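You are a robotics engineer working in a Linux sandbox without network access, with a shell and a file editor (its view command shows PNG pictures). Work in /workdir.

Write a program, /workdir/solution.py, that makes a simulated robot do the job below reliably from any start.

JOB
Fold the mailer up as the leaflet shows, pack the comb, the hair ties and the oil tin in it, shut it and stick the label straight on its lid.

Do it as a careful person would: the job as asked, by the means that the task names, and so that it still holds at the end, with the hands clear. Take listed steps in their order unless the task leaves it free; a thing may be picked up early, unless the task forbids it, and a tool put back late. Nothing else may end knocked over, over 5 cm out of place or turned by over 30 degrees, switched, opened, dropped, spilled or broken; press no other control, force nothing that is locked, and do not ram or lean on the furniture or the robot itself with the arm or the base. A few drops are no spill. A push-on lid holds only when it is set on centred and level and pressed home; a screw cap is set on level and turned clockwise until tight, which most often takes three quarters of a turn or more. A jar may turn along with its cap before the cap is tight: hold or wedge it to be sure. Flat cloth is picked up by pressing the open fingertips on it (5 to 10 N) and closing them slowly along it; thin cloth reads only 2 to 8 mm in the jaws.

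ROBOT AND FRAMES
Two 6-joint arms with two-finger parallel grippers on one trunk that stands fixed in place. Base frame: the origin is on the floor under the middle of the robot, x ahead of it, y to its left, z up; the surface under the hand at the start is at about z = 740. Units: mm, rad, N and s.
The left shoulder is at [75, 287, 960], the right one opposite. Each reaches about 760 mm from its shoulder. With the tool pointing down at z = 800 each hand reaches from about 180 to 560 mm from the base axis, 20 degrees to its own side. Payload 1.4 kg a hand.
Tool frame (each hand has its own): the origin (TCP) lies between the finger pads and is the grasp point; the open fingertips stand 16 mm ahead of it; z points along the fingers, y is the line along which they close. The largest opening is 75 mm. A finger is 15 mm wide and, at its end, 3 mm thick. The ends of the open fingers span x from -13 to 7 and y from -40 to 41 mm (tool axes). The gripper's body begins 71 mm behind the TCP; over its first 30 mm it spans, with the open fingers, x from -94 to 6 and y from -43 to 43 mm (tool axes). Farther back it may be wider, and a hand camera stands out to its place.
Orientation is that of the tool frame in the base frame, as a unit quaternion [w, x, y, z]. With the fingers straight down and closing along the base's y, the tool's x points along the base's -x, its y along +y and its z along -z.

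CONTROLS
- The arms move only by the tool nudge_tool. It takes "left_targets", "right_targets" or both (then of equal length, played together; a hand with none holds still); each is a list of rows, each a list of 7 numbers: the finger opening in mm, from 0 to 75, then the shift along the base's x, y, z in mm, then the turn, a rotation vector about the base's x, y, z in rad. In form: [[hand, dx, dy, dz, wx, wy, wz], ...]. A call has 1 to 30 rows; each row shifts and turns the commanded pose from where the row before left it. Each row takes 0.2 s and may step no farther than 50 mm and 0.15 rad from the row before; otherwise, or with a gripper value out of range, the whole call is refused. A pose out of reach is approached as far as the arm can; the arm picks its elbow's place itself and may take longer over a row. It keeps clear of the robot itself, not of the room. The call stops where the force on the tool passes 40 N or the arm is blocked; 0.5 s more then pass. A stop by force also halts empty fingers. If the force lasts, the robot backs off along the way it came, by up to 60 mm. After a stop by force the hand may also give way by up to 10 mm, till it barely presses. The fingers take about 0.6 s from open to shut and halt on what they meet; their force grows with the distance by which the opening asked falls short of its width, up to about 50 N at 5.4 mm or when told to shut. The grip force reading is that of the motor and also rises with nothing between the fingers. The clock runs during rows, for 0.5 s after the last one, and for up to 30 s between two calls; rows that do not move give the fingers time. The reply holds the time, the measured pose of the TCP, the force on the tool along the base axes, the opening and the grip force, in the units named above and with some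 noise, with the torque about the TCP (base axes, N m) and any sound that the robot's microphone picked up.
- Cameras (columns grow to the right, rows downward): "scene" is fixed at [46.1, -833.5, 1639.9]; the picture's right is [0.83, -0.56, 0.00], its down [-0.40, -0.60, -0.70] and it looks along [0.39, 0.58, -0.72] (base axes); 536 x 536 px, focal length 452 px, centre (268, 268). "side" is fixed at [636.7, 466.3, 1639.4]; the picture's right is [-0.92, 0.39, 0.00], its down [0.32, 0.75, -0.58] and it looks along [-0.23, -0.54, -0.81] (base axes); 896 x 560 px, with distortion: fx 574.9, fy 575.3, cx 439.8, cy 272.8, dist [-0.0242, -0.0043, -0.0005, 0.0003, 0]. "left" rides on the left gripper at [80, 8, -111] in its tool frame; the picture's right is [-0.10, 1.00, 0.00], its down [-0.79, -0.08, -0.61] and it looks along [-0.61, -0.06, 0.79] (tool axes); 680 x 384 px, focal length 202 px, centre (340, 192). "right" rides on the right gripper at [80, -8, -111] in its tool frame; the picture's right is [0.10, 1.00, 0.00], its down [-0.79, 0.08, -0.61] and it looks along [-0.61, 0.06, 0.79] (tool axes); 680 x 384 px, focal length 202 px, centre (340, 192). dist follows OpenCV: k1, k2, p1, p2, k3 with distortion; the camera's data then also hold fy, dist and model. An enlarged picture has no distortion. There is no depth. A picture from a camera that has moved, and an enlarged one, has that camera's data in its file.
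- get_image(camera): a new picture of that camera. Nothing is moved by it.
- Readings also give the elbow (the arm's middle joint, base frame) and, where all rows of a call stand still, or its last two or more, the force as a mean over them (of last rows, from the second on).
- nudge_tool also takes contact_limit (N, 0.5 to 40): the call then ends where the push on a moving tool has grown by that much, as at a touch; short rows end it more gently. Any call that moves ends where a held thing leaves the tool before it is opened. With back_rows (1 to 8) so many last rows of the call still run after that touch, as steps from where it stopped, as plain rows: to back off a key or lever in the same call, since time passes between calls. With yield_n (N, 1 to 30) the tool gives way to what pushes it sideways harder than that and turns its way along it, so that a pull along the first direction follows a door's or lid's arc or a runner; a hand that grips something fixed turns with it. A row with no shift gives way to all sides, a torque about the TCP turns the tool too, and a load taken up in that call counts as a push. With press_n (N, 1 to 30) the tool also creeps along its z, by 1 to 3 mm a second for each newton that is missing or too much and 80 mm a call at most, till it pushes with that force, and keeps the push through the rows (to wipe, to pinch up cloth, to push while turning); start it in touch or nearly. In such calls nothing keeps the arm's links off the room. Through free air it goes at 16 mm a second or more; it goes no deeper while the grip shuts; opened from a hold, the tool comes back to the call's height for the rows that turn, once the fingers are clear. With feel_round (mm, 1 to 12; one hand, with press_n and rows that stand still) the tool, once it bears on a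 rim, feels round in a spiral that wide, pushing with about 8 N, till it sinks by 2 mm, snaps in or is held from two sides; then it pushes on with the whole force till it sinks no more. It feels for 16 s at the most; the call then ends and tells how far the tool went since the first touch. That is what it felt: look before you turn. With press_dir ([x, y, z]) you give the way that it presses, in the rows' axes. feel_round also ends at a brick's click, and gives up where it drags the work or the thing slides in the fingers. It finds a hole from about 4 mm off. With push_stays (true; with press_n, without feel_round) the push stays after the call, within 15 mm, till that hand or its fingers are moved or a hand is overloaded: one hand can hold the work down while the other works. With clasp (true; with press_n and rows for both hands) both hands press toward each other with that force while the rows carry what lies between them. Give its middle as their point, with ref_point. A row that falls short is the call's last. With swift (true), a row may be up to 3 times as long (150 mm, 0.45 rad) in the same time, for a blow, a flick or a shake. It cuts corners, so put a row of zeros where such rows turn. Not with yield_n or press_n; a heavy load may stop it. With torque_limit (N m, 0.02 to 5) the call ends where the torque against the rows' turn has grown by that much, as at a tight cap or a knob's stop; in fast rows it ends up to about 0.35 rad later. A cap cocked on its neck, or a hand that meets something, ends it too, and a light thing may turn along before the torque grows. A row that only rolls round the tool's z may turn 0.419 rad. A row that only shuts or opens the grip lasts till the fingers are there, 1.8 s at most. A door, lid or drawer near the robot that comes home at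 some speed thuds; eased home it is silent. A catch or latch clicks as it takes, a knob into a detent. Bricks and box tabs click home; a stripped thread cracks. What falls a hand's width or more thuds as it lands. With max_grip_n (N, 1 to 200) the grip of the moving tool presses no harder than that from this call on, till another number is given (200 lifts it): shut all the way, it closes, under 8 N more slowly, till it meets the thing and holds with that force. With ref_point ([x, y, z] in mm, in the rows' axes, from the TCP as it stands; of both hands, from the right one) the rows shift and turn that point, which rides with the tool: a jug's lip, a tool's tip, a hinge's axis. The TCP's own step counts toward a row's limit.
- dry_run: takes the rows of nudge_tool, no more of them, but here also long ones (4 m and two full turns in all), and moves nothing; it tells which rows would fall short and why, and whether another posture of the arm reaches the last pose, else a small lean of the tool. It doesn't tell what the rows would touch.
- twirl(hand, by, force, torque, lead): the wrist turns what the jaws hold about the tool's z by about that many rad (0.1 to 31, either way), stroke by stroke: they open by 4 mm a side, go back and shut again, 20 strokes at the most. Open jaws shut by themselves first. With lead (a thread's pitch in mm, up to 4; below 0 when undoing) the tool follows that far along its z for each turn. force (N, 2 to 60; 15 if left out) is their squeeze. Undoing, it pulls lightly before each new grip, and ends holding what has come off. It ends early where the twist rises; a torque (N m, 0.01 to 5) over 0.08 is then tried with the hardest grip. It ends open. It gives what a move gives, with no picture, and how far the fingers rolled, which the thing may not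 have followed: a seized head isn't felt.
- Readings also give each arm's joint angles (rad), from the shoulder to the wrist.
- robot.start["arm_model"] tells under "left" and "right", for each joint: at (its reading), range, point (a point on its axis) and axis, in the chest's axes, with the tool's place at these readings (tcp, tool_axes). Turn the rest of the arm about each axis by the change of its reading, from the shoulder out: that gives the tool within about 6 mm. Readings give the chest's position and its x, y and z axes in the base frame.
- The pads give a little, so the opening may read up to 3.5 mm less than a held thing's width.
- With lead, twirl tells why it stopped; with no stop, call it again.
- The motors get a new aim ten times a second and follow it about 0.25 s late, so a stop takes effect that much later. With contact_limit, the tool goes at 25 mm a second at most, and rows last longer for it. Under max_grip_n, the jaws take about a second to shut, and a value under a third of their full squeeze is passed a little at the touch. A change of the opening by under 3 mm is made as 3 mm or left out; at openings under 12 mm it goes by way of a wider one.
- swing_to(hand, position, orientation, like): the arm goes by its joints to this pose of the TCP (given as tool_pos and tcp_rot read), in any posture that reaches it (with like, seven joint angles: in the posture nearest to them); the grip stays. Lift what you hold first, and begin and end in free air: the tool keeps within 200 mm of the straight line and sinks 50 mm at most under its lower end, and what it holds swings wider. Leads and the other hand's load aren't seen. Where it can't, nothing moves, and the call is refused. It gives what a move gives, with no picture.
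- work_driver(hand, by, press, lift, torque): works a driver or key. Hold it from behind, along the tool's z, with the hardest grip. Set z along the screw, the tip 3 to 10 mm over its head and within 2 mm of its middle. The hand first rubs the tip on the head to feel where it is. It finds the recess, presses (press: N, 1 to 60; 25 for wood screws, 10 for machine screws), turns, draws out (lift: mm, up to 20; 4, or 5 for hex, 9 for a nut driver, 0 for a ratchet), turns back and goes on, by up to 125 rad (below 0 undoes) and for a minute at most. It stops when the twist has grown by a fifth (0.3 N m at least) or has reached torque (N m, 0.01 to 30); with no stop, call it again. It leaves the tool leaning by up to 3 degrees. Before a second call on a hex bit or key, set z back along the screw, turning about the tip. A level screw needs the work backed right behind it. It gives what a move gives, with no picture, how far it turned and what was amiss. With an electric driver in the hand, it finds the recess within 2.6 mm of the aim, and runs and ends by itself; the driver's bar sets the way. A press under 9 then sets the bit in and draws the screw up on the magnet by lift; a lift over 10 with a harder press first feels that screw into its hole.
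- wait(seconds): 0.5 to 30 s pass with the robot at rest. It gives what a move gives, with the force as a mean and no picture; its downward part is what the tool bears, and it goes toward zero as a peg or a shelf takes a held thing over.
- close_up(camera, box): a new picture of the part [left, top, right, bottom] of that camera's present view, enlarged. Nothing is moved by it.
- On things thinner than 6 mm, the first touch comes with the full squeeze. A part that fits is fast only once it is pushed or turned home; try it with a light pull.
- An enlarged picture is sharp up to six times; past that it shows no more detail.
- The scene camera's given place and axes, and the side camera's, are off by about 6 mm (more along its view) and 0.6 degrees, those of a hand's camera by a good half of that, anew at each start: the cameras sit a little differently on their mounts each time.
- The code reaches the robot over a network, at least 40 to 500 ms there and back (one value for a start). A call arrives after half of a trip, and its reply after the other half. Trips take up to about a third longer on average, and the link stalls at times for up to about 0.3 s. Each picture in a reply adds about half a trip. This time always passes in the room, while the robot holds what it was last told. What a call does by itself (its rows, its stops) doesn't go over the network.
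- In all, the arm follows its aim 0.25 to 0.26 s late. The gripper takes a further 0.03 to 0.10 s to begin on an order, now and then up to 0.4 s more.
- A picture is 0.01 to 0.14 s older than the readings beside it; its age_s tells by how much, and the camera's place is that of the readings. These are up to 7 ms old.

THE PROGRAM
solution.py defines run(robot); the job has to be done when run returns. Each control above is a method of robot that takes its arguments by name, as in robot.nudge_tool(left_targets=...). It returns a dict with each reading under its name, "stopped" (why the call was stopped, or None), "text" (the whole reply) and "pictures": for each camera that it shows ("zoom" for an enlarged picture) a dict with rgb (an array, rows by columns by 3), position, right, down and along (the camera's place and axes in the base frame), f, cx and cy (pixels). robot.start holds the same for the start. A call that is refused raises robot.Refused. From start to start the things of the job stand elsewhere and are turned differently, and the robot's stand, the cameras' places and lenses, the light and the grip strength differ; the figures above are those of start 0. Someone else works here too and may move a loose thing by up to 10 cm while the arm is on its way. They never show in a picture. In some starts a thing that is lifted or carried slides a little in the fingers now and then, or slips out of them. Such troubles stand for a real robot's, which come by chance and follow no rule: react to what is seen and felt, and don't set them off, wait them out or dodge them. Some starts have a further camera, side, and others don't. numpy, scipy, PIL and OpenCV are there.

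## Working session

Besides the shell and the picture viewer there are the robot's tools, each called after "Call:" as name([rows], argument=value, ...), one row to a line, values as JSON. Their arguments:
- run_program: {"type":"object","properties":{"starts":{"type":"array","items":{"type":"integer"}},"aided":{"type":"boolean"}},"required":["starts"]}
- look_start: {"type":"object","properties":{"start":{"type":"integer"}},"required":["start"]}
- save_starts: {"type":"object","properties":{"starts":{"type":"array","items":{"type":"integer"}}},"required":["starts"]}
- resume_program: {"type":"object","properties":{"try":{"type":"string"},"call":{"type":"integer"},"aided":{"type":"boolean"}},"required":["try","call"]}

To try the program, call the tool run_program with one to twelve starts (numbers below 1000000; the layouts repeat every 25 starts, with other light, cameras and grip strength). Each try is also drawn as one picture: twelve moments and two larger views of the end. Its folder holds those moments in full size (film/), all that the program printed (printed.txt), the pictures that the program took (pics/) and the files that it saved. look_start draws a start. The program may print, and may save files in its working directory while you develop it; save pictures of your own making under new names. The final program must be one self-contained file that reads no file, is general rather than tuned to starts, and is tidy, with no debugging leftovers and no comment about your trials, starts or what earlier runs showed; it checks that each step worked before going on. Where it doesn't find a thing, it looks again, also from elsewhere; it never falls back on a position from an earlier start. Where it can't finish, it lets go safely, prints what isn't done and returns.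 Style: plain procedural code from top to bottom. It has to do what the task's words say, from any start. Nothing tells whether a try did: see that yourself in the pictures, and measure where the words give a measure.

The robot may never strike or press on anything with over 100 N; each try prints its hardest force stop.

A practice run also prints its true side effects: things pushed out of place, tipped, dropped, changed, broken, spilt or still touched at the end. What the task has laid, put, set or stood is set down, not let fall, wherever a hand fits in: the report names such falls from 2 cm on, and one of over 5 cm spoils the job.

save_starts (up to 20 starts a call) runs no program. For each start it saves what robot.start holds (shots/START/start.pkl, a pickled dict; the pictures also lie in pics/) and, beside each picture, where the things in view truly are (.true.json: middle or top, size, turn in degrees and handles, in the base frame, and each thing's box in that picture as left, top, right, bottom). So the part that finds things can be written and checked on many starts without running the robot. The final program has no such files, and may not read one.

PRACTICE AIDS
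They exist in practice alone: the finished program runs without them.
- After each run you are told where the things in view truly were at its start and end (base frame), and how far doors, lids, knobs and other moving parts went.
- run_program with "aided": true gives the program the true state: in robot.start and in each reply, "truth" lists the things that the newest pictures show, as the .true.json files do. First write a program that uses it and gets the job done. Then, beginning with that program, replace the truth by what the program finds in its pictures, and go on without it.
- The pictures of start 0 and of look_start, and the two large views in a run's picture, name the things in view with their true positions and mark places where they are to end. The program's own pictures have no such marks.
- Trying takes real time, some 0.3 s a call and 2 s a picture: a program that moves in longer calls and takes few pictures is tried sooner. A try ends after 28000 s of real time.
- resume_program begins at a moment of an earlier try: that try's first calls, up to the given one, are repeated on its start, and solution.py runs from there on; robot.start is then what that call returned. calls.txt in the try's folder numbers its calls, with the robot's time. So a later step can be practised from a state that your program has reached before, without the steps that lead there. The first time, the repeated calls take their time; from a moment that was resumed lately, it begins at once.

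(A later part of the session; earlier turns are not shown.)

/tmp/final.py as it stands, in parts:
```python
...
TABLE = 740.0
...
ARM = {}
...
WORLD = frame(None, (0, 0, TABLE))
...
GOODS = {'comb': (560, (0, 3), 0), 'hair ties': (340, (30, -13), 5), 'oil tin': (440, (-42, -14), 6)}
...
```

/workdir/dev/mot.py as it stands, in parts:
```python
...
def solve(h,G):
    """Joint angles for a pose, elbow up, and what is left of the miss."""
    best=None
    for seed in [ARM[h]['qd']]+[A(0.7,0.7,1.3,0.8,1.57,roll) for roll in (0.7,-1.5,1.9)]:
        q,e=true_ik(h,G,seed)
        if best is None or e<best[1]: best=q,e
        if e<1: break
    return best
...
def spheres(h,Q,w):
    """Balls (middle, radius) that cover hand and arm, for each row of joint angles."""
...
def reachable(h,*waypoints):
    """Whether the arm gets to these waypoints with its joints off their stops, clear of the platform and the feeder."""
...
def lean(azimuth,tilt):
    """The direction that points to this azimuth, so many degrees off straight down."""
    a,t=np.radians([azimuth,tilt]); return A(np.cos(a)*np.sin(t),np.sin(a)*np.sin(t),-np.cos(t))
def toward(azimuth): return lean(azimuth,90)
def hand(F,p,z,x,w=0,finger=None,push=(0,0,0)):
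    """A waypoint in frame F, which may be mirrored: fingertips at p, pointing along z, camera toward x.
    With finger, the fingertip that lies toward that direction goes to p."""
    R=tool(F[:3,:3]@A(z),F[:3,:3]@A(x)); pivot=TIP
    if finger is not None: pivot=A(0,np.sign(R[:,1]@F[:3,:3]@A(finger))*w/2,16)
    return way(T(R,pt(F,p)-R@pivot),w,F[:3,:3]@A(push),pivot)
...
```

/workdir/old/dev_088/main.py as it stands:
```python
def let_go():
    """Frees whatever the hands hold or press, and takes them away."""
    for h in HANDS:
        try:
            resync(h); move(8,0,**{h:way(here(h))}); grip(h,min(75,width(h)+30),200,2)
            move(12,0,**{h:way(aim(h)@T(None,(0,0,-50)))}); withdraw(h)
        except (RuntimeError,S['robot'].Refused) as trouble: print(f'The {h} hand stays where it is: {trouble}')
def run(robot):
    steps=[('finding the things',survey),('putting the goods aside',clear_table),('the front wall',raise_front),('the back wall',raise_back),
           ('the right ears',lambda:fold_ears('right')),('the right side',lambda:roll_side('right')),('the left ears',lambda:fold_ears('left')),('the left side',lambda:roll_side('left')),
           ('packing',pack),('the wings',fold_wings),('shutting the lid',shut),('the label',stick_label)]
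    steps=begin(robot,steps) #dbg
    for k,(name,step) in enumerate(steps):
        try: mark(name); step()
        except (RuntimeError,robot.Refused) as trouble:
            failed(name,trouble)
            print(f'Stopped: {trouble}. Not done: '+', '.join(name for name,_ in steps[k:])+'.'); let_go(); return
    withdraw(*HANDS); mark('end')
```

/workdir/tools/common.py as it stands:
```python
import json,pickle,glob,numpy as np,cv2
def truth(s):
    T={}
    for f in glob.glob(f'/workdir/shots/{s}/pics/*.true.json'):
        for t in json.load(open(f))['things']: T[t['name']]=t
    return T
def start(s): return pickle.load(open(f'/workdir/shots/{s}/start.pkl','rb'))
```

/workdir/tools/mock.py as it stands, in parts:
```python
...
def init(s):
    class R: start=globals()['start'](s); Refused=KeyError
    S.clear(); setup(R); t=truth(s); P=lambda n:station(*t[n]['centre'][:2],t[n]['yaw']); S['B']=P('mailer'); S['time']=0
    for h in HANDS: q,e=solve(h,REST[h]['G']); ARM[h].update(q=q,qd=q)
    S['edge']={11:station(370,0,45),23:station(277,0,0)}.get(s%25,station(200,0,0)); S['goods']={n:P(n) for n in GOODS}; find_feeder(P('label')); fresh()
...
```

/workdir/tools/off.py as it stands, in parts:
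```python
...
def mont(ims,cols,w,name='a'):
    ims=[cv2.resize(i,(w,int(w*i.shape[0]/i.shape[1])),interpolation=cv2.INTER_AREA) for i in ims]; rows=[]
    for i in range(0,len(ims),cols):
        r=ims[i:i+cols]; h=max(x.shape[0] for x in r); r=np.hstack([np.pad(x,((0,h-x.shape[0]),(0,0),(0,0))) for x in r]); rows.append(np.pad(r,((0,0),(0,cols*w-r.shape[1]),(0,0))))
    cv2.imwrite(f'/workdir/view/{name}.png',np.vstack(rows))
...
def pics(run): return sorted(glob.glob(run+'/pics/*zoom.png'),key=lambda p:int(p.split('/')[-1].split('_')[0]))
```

```bash
cd /workdir; grep -l "held thing left" runs/08[3-9]*/out.txt runs/09*/out.txt | while read f; do echo $f; grep -B1 "held thing left" $f | cut -c1-120; done; python3 tools/log.py 091 | cut -c1-1500 | grep -v "^|.*FAILED fold_side"; cat > /tmp/m.py <<'E'
exec(open('/workdir/tools/off.py').read())
P=pics('/workdir/runs/091_start500')
mont([cv2.imread(P[i]) for i in (340,341,342,343,400,401,402,403)],4,450)
E
python3 /tmp/m.py
```

```text
runs/085_start214/out.txt
592/941 got comb l [-137  436    6] e [ 1 -1 -1] F [ 1  3 -1] w 39.0 o [-2 -1  1] B [0 1 0] bw=89 fw=89
594/946 STOPPED stopped in row 8 (left hand): the held thing left the tool; the commanded pose is now the 
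runs/085_start216/out.txt
751/1264 bent l [-11  11 136] e [-6 21  4] F [ 1 -1  2] w 45.6 o [-4 -3 -9] B [-1  1  0] fw=90 llw=95 lid=19 rlw=94 tf=1
753/1271 STOPPED stopped in row 9 (left hand): the held thing left the tool; the commanded pose is now the 
runs/085_start226/out.txt
737/1260 shut 63 114 l [ -9  -8 108] e [-3 23 15] F [-1  0  5] w 40.0 o [ 2 -2 -5] B [0 1 0] llw=95 lid=42 rlw=95 tf=139
738/1262 STOPPED stopped in row 7 (left hand): the held thing left the tool; the commanded pose is now the 
runs/088_start300/out.txt
782/1376 shut 63 114 l [ -9 -12 109] e [-4 19 15] F [0 0 4] w 39.9 o [ 0 -4 -7] B [0 1 0] fw=90 llw=93 lid=44 rlw=93 tf=
783/1379 STOPPED stopped in row 6 (left hand): the held thing left the tool; the commanded pose is now the 
runs/088_start301/out.txt
768/1194 shut 63 114 l [ -9  -8 109] e [-4 23 15] F [ 0 -1  4] w 39.8 o [ 2 -4 -6] B [-1  2  0] llw=94 lid=41 rlw=93 tf=
769/1197 STOPPED stopped in row 7 (left hand): the held thing left the tool; the commanded pose is now the 
runs/088_start307/out.txt
728/1286 bent l [ -8  11 134] e [-3 20  3] F [ 1 -1  3] w 44.2 o [-1 -5 -9] B [0 1 0] fw=90 llw=94 lid=20 rlw=95 tf=131
730/1294 STOPPED stopped in row 10 (left hand): the held thing left the tool; the commanded pose is now the
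runs/088_start308/out.txt
747/1189 bent l [ -7  12 136] e [-2 21  5] F [-1 -1  4] w 46.4 o [-4 -5 -8] B [0 1 0] fw=90 llw=94 lid=18 rlw=94 tf=130
749/1197 STOPPED stopped in row 10 (left hand): the held thing left the tool; the commanded pose is now the
runs/091_start500/out.txt
664/1064 got hair ties l [-289  305    6] e [ 0  0 -1] F [ 0 -2  1] w 47.2 o [-3 -4 -1] B [2 2 0] fw=89
666/1074 STOPPED stopped in row 30 (left hand): the held thing left the tool; the commanded pose is now the
runs/091_start503/out.txt
563/1138 b -88,-26,13 e -3,-6,-5 F 0,-1,2 w 28.0 0.4 B -1,1,0 fw=89 liw=87 low=89 lwt=76
564/1140 STOPPED stopped in row 6 (left hand): the held thing left the tool; the commanded pose is now the 
runs/091_start504/out.txt
779/1276 shut 63 114 l [ -7 -10 110] e [-2 21 16] F [ 0 -1  4] w 39.7 o [ 3 -3 -5] B [-1  1 -1] fw=90 llw=95 lid=44 rlw=
780/1278 STOPPED stopped in row 7 (left hand): the held thing left the tool; the commanded pose is now the 
runs/091_start516/out.txt
597/1103 got oil tin l [-226  363    7] e [-1 -2  0] F [-1 -2  1] w 51.2 o [-3 -6 -1] B [0 2 1] bw=89 fw=89
599/1109 STOPPED stopped in row 9 (left hand): the held thing left the tool; the commanded pose is now the 
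runs/091_start536/out.txt
526/869 squeezed -96,-21,16 e -1,-1,5 F 0,1,5 w 17.1 36.2 B -5,0,0 fw=91 liw=92 low=89 lwt=78
527/872 STOPPED stopped in row 6 (left hand): the held thing left the tool; the commanded pose is now the 
== 091_start500
|0/0 finding th |73/91 putting go |140/188 front wall |307/455 back wall |388/588 right side |486/776 left side |577/948 packing {654/1046 IN comb [-11 36 2] 751.0 0} {666/1074 STOPPED stopped in row 30 (left hand): the held thi} {696/1102 FAILED pack the hair ties is not to be seen ['pack', 'find']} {805/1212 FAILED pack the hair ties is not to be seen ['pack', 'take_up', 'find']}
== 091_start501
|0/0 finding th |68/75 putting go |140/160 front wall |243/319 back wall |324/446 right side |421/625 left side |511/788 packing {561/858 IN comb [-14 34 2] 751.0 0} {582/895 IN hair ties [ 27 -16 0] 751.0 0} {604/932 IN oil tin [-50 -15 87] 752.0 0} |604/932 wings |682/1079 shutting l |745/1206 laying lab |793/1301 pressing l {830/1341 LABEL end [18 -3 -1] 2 [804.0, 808.0] bw=91 fw=89 l} |831/1346 end
== 091_start502
|0/0 finding th |84/110 putting go {134/188 FAILED clear_table the oil tin is out of reach ['clear_table', 'park', 'draw_in', 'insist']} {146/203 FAILED clear_table the oil tin is out of reach ['clear_table', 'park', 'draw_in', 'insist']} {148/208 IK short left 2.1 [ 299.3 329.8 1011.3] [ -2.9 3.1 9}
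== 091_start503
|0/0 finding th |72/109 putting go {83/143 STOPPED stopped in row 1 (left hand): the force on th} |140/241 front wall {194/336 STOPPED stopped in row 26 (left hand): the force on } |269/496 back wall |347/652 right side |442/873 left side {564/1140 STOPPED stopped in row 6 (left hand): the held thin} |590/1184 packing {634/1273 IN comb [-16 37 180] 751.0 0} {657/1321 IN hair ties [ 30 -15 0] 751.0 0} {676/1365 IN oil tin [-45 -17 -33] 752.0 0} |676/1365 wings |754/1549 shutting l |817/1703 laying lab |870/1803 pressing l {907/1854 LABEL end [21 -5 -1] 2 [804.0, 808.0] bw=91 fw=89 l} |908/1865 end
== 091_start504
|0/0 finding th |70/79 putting go |150/192 front wall {167 s0.03 err -72,5,35} |296/408 back wall |376/537 right side |472/718 left side |562/884 packing {604/949 IN comb [-11 37 0] 751.0 0} {629/991 IN hair ties [ 23 -16 0] 751.0 0} {652/1030 IN oil tin [-45 -16 -33] 752.0 0} |652/1030 wings |730/1181 shutting l {780/1278 STOPPED stopped in row 7 (left hand): the held thin} |794/1313 laying lab |857/1406 pressing l {894/1446 LABEL end [19 -3 0] 2 [804.0, 808.0] bw=91 fw=89 ll} |895/1451 end
== 091_start505
|0/0 finding th |71/82 putting go |151/188 front wall {246/308 STOPPED stopped in row 29 (left hand): the force on } |294/394 back wall |376/522 right side |470/695 left side |608/936 packing {650/1000 IN comb [-11 38 0] 751.0 0} {665 s0.64 err -1,0,0} {671/1038 IN hair ties [ 23 -16 180] 751.0 0} {692/1075 IN oil tin [-47 -16 177] 752.0 0} |692/1075 wings |770/1223 shutting l |834/1351 laying lab |885/1419 pressing l {921/1454 LABEL end [22 -3 0] 2 [804.0, 808.0] fw=89 lid=91 r} |921/1454 end
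== 091_start506
|0/0 finding th |74/88 putting go |126/158 front wall |252/352 back wall |334/480 right side |428/660 left side |518/824 packing {562/888 IN comb [ -4 37 -180] 751.0 0} {583/925 IN hair ties [ 26 -15 -180] 751.0 0} {604/961 IN oil tin [-46 -16 -42] 752.0 0} |604/961 wings |682/1109 shutting l |745/1237 laying lab |791/1299 pressing l {828/1338 LABEL end [17 -6 2] 2 [804.0, 808.0] bw=91 fw=89 ll} |829/1344 end
== 091_start511
== 091_start516
|0/0 finding th |72/98 putting go |126/191 front wall |253/421 back wall |333/569 right side |428/772 left side |518/958 packing {562/1036 IN comb [ 0 37 -180] 751.0 0} {586/1082 IN hair ties [ 28 -15 0] 751.0 0} {599/1109 STOPPED stopped in row 9 (left hand): the held thin} {648/1189 IN oil tin [-48 -17 49] 752.0 0} |648/1189 wings |736/1381 shutting l |799/1524 laying lab |838/1598 pressing l {854/1619 STOPPED stopped in row 7 (right hand): the force on} {876/1646 LABEL end [20 -2 0] 2 [804.0, 808.0] bw=91 fw=89 ll} |877/1654 end
== 091_start521
|0/0 finding th |74/92 putting go |142/187 front wall {159 s0.06 err 17,46,33} {241/323 STOPPED stopped in row 26 (left hand): the force on } {263/358 STOPPED stopped in row 15 (left hand): the force on } {287/394 STOPPED stopped in row 14 (left hand): the force on } {311/432 STOPPED stopped in row 17 (left hand): the force on } {337/471 STOPPED stopped in row 15 (left hand): the force on } {361/508 STOPPED stopped in row 15 (left hand): the force on } {394/561 IK short left 52.9 [347.8 -53.2 840.4] [ 59.8 83.8 3} {394/561 FAILED raise_front the left hand cannot reach its work ['raise_front', 'overbend_front', 'swing', 'insist']} {406/575 IK short left 52.2 [347.9 -53. 840.5] [ 59.7 83.8 3.} {406/575 FAILED raise_front the left hand cannot reach its work ['raise_front', 'overbend_front',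 'swing', 'insist']}
== 091_start536
== 091_start561
```

View /workdir/view/a.png

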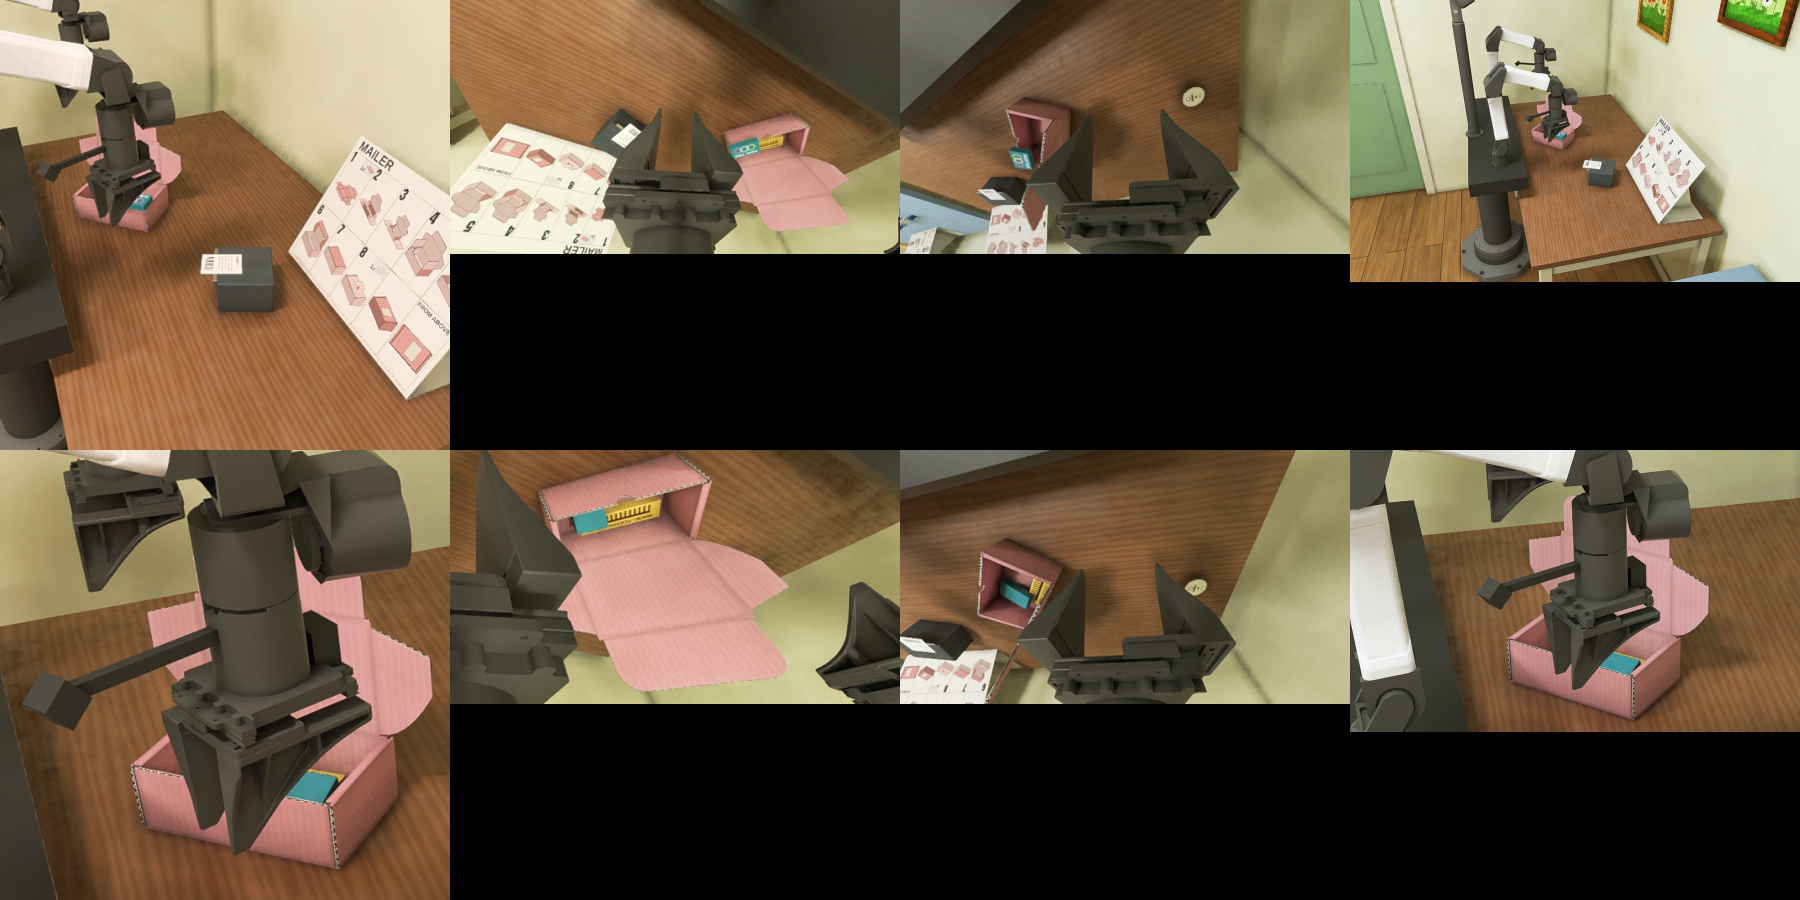

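```bash
cd /workdir; cat > /tmp/l.py <<'E'
import sys; sys.argv=['x']
src=open('/workdir/tools/mock.py').read().split("if __name__")[0]; exec(src)
init(2); S['blocks']=[]; o=ARM['left']['pt'][0]
for cam in (90,180,0):
  for tilt in (45,52,58,62,66,70,75):
    best=[0,0]
    for r in range(600,860,4):
        g=hand(WORLD,(o[0]+r*np.cos(-.3),o[1]+r*np.sin(-.3),6),lean(-17,tilt),toward(-17+cam))
        q,e=solve('left',g['G'])
        if e<1: best[0]=r
        if reachable('left',g): best[1]=r; C,rr=spheres('left',q[None],0); low=(C[0,:,2]-rr-TABLE); qq=np.degrees(q)
    print(cam,tilt,best,'low',low[2:10].min().round(),low[10:].min().round(),qq)
print([ (s,n,round(math.dist(truth(s)[n]['centre'][:2],o[:2]))) for s in range(25) for n in GOODS if math.dist(truth(s)[n]['centre'][:2],o[:2])>590])
E
python3 /tmp/l.py; grep -h "FOUND" runs/08[5-8]*/out.txt runs/091*/out.txt | wc -l
```

```text
90 45 [712, 700] low 3.0 60.0 [ 22.  80.  41.  14.  93. -87.]
90 52 [732, 720] low 3.0 48.0 [ 22.  84.  40.   5.  94. -87.]
90 58 [744, 732] low 3.0 38.0 [ 22.  86.  40.  -4.  94. -88.]
90 62 [752, 740] low -1.0 31.0 [ 22.  89.  38.  -9.  94. -88.]
90 66 [756, 744] low -7.0 23.0 [ 22.  90.  39. -15.  94. -88.]
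90 70 [760, 748] low -13.0 15.0 [ 22.  93.  38. -20.  94. -88.]
90 75 [760, 748] low -20.0 5.0 [ 22.  95.  38. -28.  94. -89.]
180 45 [684, 672] low 3.0 19.0 [17. 77. 41. 17. 90.  0.]
180 52 [708, 696] low 3.0 1.0 [17. 79. 41.  8. 90.  0.]
180 58 [728, 716] low 3.0 -16.0 [17. 82. 39.  1. 90.  0.]
180 62 [740, 728] low 2.0 -26.0 [17. 85. 37. -4. 90.  0.]
180 66 [748, 736] low 2.0 -37.0 [ 17.  86.  38. -10.  90.   0.]
180 70 [756, 744] low 2.0 -48.0 [ 17.  88.  37. -16.  90.   0.]
180 75 [760, 748] low 2.0 -61.0 [ 17.  89.  40. -24.  90.   0.]
0 45 [0, 0] low 2.0 -61.0 [ 17.  89.  40. -24.  90.   0.]
0 52 [0, 0] low 2.0 -61.0 [ 17.  89.  40. -24.  90.   0.]
0 58 [0, 0] low 2.0 -61.0 [ 17.  89.  40. -24.  90.   0.]
0 62 [0, 0] low 2.0 -61.0 [ 17.  89.  40. -24.  90.   0.]
0 66 [0, 0] low 2.0 -61.0 [ 17.  89.  40. -24.  90.   0.]
0 70 [0, 0] low 2.0 -61.0 [ 17.  89.  40. -24.  90.   0.]
0 75 [0, 0] low 2.0 -61.0 [ 17.  89.  40. -24.  90.   0.]
[(0, 'comb', 636), (2, 'oil tin', 606), (4, 'comb', 592), (5, 'comb', 656), (7, 'comb', 602), (7, 'oil tin', 617), (9, 'hair ties', 653), (12, 'comb', 614), (12, 'oil tin', 624), (13, 'comb', 607), (16, 'oil tin', 614), (18, 'oil tin', 616), (20, 'comb', 611), (23, 'comb', 730), (23, 'oil tin', 664), (24, 'oil tin', 669)]
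592
```

```bash
cd /workdir && ls && wc -l dev/*.py solution.py
```

```text
__pycache__
dev
old
opt.json
pics
runs
shots
solution.py
start0
tools
view
    55 dev/box.py
    22 dev/cal.py
     2 dev/cal22.py
    57 dev/dbg.py
     1 dev/exp.py
    39 dev/goods.py
   120 dev/j1.py
   236 dev/j2.py
   100 dev/j3.py
    69 dev/j4.py
    51 dev/kin.py
    32 dev/main.py
   239 dev/mot.py
   124 dev/see.py
   151 dev/vis.py
  2850 solution.py
  4148 total
```

```bash
cd /workdir && cat dev/main.py dev/j1.py
```

```text
def let_go():
    """Sets down or frees whatever the hands hold or press, and takes them away."""
    for h in HANDS:
        try:
            ARM[h]['load']=[]; resync(h); move(8,0,**{h:way(here(h))})
            if ARM[h]['w']==0 and width(h)>30: move(8,1,{'contact_limit':12},**{h:way(T(None,(0,0,TABLE+7-pt(here(h),TIP)[2]))@here(h))})
            grip(h,min(75,width(h)+30),200,2); move(12,0,**{h:way(aim(h)@T(None,(0,0,-50)))}); withdraw(h)
        except Exception as trouble: print(f'The {h} hand stays where it is: {trouble}.')
def side_panels(h): return [(name,SIDE[h]) for name in ('back ear','front ear','outer','top','inner')]
STEPS=(('finding the things',survey,(),()),('putting the goods aside',clear_table,(),()),('the front wall',raise_front,(),['front']),('the back wall',raise_back,(),['back']),
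       ('the right side',fold_side,['right'],side_panels('right')),('the left side',fold_side,['left'],side_panels('left')),
       ('packing',pack,(),()),('the wings',fold_wings,(),[('wing',1),('wing',-1)]),('shutting the lid',shut,(),['lid','flap']),('laying the label',lay_label,(),()),('pressing the label down',press_label,(),()))
def carry_out(step,arguments,panels):
    """Does a step. If it goes wrong, lets go, looks how its panels now stand and does it once more. Gives the trouble that is left, or None."""
    trouble=None
    for _ in range(2):
        try:
            if trouble and step is not survey: look({name:(S['bends'].get(name,0),20) for name in panels},HANDS,30)
            step(*arguments); return None
        except Exception as error:
            failed(step.__name__,error)
            trouble=trouble or error; let_go()
    return trouble
def run(robot):
    """Does the whole job, step by step."""
    first=begin(robot,STEPS) #dbg
    #final setup(robot)
    for k,step in enumerate(STEPS):
        if k<first: continue #dbg
        mark(step[0]); trouble=carry_out(*step[1:])
        if trouble: print(f'Stopped: {trouble}. Not done: '+', '.join(name for name,*_ in STEPS[k:])+'.'); return
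    withdraw(*HANDS); mark('end')
GOODS={'comb':(560,(0,3),0),'hair ties':(340,(30,-13),5),'oil tin':(440,(-42,-14),6)}
def footprint(name,F):
    """Points that fill a thing's outline on the table."""
    length,breadth,_=SIZES[name]; grid=np.mgrid[-1:1:9j,-1:1:5j].reshape(2,-1).T
    if name=='oil tin': grid=grid/np.maximum(np.linalg.norm(grid,axis=1,keepdims=True),1)
    return pt(F,np.c_[grid*(length,breadth)/2,0*grid[:,0]])[:,:2]
def elbow_room(name,F):
    """How far a thing at F would lie from the other goods and from the mailer."""
    others=[footprint(other,G) for other,G in S['goods'].items() if other!=name]
    card=[pt(M,np.c_[RIM,0*RIM_PANEL][RIM_PANEL==k])[:,:2] for k,M in enumerate(panel_frames(S['B'],S['bends']))]
    return cdist(footprint(name,F),np.vstack(others+card)).min()
def radial(h,F): return heading(F[:3,3]-ARM[h]['pt'][0])
def round_thing(F,tilt,z=7,w=75): return hand(F,(2,0,z),lean(0,tilt),toward(180),w)
def grasp(name,F,tilts):
    """The thing's frame, turned away from the left arm, and the first of these tilts at which that arm can take it; or None."""
    if name=='oil tin': F=station(*F[:2,3],radial('left',F))
    elif F[:3,0]@toward(radial('left',F))<0: F=F@T(Rz(180))
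    return next(((F,tilt) for tilt in tilts if reachable('left',round_thing(F,tilt),round_thing(F,tilt,80))),None)
def holds_thing(name): return abs(width('left')-SIZES[name][1]+1.5)<6
def take_up(name,tilts):
    """Lifts one of the goods a little with the left hand. Gives its frame and the hand's tilt, or None if it is out of reach."""
    for _ in range(8):
        plan=grasp(name,S['goods'][name],tilts)
        if plan is None: return None
        swing(3,left=round_thing(*plan,80)); S['goods'][name]=find(name,plan[0]); closer=grasp(name,S['goods'][name],plan[1:])
        if closer is None or np.any(A(offset(plan[0],closer[0]))>15) or gap(here('left'),round_thing(*plan,80)['G'])[0]>30: continue
        move(12,3,left=[round_thing(*closer,45),round_thing(*closer)]); trim('left')
        if pt(here('left'),TIP)[2]<TABLE+13: grip('left',0,15,6)
        rep('got '+name,'left')
        if holds_thing(name): rise(30,10,'left')
        if holds_thing(name): return closer
        grip('left',75); rise(80,20,'left'); S['goods'][name]=find(name,closer[0])
    raise RuntimeError(f'the {name} will not stay in the hand')
TILTS=(22,10,32,0,40,-15)
def draw_in(name):
    """Draws a thing that lies too far off nearer: with a fingertip behind it, or else by its near end."""
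    F=S['goods'][name]; az=radial('left',F); length,breadth,_=SIZES[name]
    if name=='oil tin': F=station(*F[:2,3],az)
    turn=90*round((az-heading(F[:3,0]))/90); F=F@T(Rz(turn)); half=(breadth if turn%180 else length)/2
    def hook(F,tilt,z=6,out=0): return hand(WORLD,pt(F,(half+18+out,0,z-TABLE)),lean(az,tilt),toward(az+90))
    def nip(F,tilt,z=6,_=0): return round_thing(F@T(None,(9-half,0,0)),tilt,z+3,None)
    ways=[(hook,tilt) for tilt in (25,38,45,52,58)]+[(nip,tilt) for tilt in (40,45,48,50) if turn%180==0]
    reach,tilt=next(((reach,tilt) for reach,tilt in ways if reachable('left',reach(F,tilt),reach(F,tilt,60))),(None,None))
    insist(reach,f'the {name} is out of reach')
    def fine(F1): return min(elbow_room(name,between(F,F1,t)) for t in (.3,.6,1))>min(12,elbow_room(name,F)-3)
    ends=[T(None,toward((az+radial('left',F@T(None,(400,0,0))))/2+180+turn)*far)@F for far in (50,80,110,140,170) for turn in (0,-20,20,-40,40)]
    F1=next((F1 for F1 in ends if fine(F1) and grasp(name,T(None,toward(az)*20)@F1,(32,22))),ends[10])
    swing(3,left=dict(reach(F,tilt,60),w=0 if reach is hook else 75)); S['goods'][name]=find(name,F)
    if offset(F,S['goods'][name])[0]>8: return
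    move(8,2,left=[reach(F,tilt,25),reach(F,tilt)]); grip('left',0,15,4); rep('draw %d'%offset(F,F1)[0],'left')
    move(8,2,left=[reach(between(F,F1,t),tilt,6,-10) for t in (0.3,1)]); rep('drawn','left')
    if reach is nip: grip('left',75,200,2)
    move(12,0,left=[reach(F1,tilt,14),reach(F1,tilt,70)]); S['goods'][name]=find(name,F1)
def parked(name):
    F=S['goods'][name]
    fine=footprint(name,F)[:,1].min()>385 and elbow_room(name,F)>14 and grasp(name,F,TILTS[:1])
    return bool(fine) and abs(F[0,3]-GOODS[name][0])<abs(berth(name,TILTS[0])[0,3]-GOODS[name][0])+45
def berth(name,tilt):
    """A free place for a thing, to the left of the work."""
    places=[station(x,y,yaw) for x in range(315,630,15) for y in (430,455,480) for yaw in (10,35,60)]
    places.sort(key=lambda F:abs(F[0,3]-GOODS[name][0])+2*abs(F[1,3]-450)+heading(F[:3,0]))
    for F in places:
        if footprint(name,F)[:,1].min()>395 and elbow_room(name,F)>24 and grasp(name,F,(tilt,)) and grasp(name,F,TILTS[:1]): return F
    raise RuntimeError(f'there is no room to put the {name} aside')
def put_aside(name,tilt):
    """Carries the thing in the left hand low over the table to a free place."""
    F1=S['goods'][name]=berth(name,tilt)
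    move(20,0,left=round_thing(F1,tilt,37,0))
    if not holds_thing(name): grip('left',75); rise(60,20,'left'); S['goods'][name]=find(name); return
    move(8,2,left=round_thing(F1,tilt,6,0)); rep('set '+name,'left'); grip('left',75,200,2); rise(75,25,'left'); S['goods'][name]=find(name,F1)
def park(name):
    for _ in range(6):
        if parked(name): return
        plan=take_up(name,TILTS)
        if plan: put_aside(name,plan[1])
        else: draw_in(name)
    insist(parked(name),f'the {name} is in the way')
def clear_table():
    """Puts the goods aside, within the left hand's reach."""
    tilts={name:(grasp(name,F,TILTS) or (F,90))[1] for name,F in S['goods'].items()}
    for name in sorted(GOODS,key=lambda name:(tilts[name],-S['goods'][name][1,3])): park(name)
HOLDS=[(s*x,y) for s in (1,-1) for x,y in ((110,20),(110,-20),(195,0),(120,90),(120,-90),(55,180))]+[(0,-90),(0,20),(0,140),(0,215)]
def on_blank(h,B,p,z,push=(0,0,0)): return hand(WORLD,pt(B,(*p,z-TABLE)),lean(90*SIDE[h],15),toward(180+60*SIDE[h]),0,push=push)
def plan_slide(B,B1):
    """A point on the blank for each hand, by which they can slide it from B to B1; or None."""
    path=[between(B,B1,t) for t in np.linspace(0,1,6)]
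    tracks={p:A([pt(F,(*p,0)) for F in path]) for p in HOLDS}
    def strain(h,p): return np.abs(np.linalg.norm((tracks[p]-ARM[h]['pt'][0])[:,:2],axis=1)-370).max()
    fit={h:[p for p in HOLDS if strain(h,p)<150 and reachable(h,*(on_blank(h,F,p,3) for F in (B,B1)))] for h in HANDS}
    pairs=[(a,b) for a in fit['left'] for b in fit['right'] if (tracks[a]-tracks[b])[:,1].min()>140 and math.dist(a,b)>180]
    return min((dict(zip(HANDS,pair)) for pair in pairs),key=lambda holds:sum(strain(*item) for item in holds.items()),default=None)
def off_feeder(B,B1):
    """Whether the flat blank gets from B to B1 without coming nearer to the feeder than it may."""
    def apart(F): return distance(corners(F,{}),S['blocks'][:1]).min()
    return min(apart(between(B,B1,t)) for t in np.linspace(0.2,1,5))>min(20,apart(B)-2)
def slide(goal):
    """Slides the flat blank to a place under two fingertips, in as many stages as that takes."""
    for _ in range(9):
        B=look(free=HANDS); far,turn=offset(B,goal)
        if far<10 and turn<4: return
        stages=[T(None,(0,aside,0))@between(B,goal,share) for share in (1,.6,.4,.25,.15) for aside in (0,50)[:1+(share<1)] if share*turn<70]
        B1,holds=next(((B1,holds) for B1 in stages if off_feeder(B,B1) and (holds:=plan_slide(B,B1))),(None,None))
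        insist(holds,'the blank cannot be slid into place'); say('slide',B[:2,3],heading(B[:3,0]),B1[:2,3],heading(B1[:3,0]),holds)
        def drawn(h,t):
            F,p=between(B,B1,t),holds[h]
            return on_blank(h,F,p,3,3.5*unit(pt(between(B,B1,t+.05),(*p,0))-pt(between(B,B1,t-.05),(*p,0)))-(0,0,5))
        swing(**{h:on_blank(h,B,holds[h],70) for h in HANDS})
        if offset(B,look())[0]>10: continue
        move(12,2,**{h:[on_blank(h,B,holds[h],6),on_blank(h,B,holds[h],3,(0,0,-5))] for h in HANDS})
        move(8,3,**{h:[drawn(h,t) for t in np.linspace(0,1,6)] for h in HANDS})
        move(15,0,**{h:[on_blank(h,B1,holds[h],4),on_blank(h,B1,holds[h],100)] for h in HANDS}); S['B']=B1; look(reach=18)
    raise RuntimeError('the blank will not slide into place')
def on_table(h,B,points):
    """A place for this hand's work, swung round its arm's foot until the points of the mailer that get pressed on lie well on the table."""
    foot=T(None,ARM[h]['pt'][0]); places=[foot@T(Rz(turn))@np.linalg.inv(foot)@B for turn in sorted(range(-30,31),key=abs)]
    return max(places,key=lambda F:min(22,*pt(np.linalg.inv(S['edge'])@F,[(x,y,0) for x,y in points])[:,0]))
def bench(h,x,y,yaw,*points):
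    """A place for this hand to work on the mailer, which is pressed on at its front wall unless other points are given.
    The places toward the left keep away from a feeder that stands close."""
    return on_table(h,station(x,y+(y>0)*np.clip(S['label'][1,3]+285,0,40),yaw),points or [(-58*SIDE[h],-59)])
```

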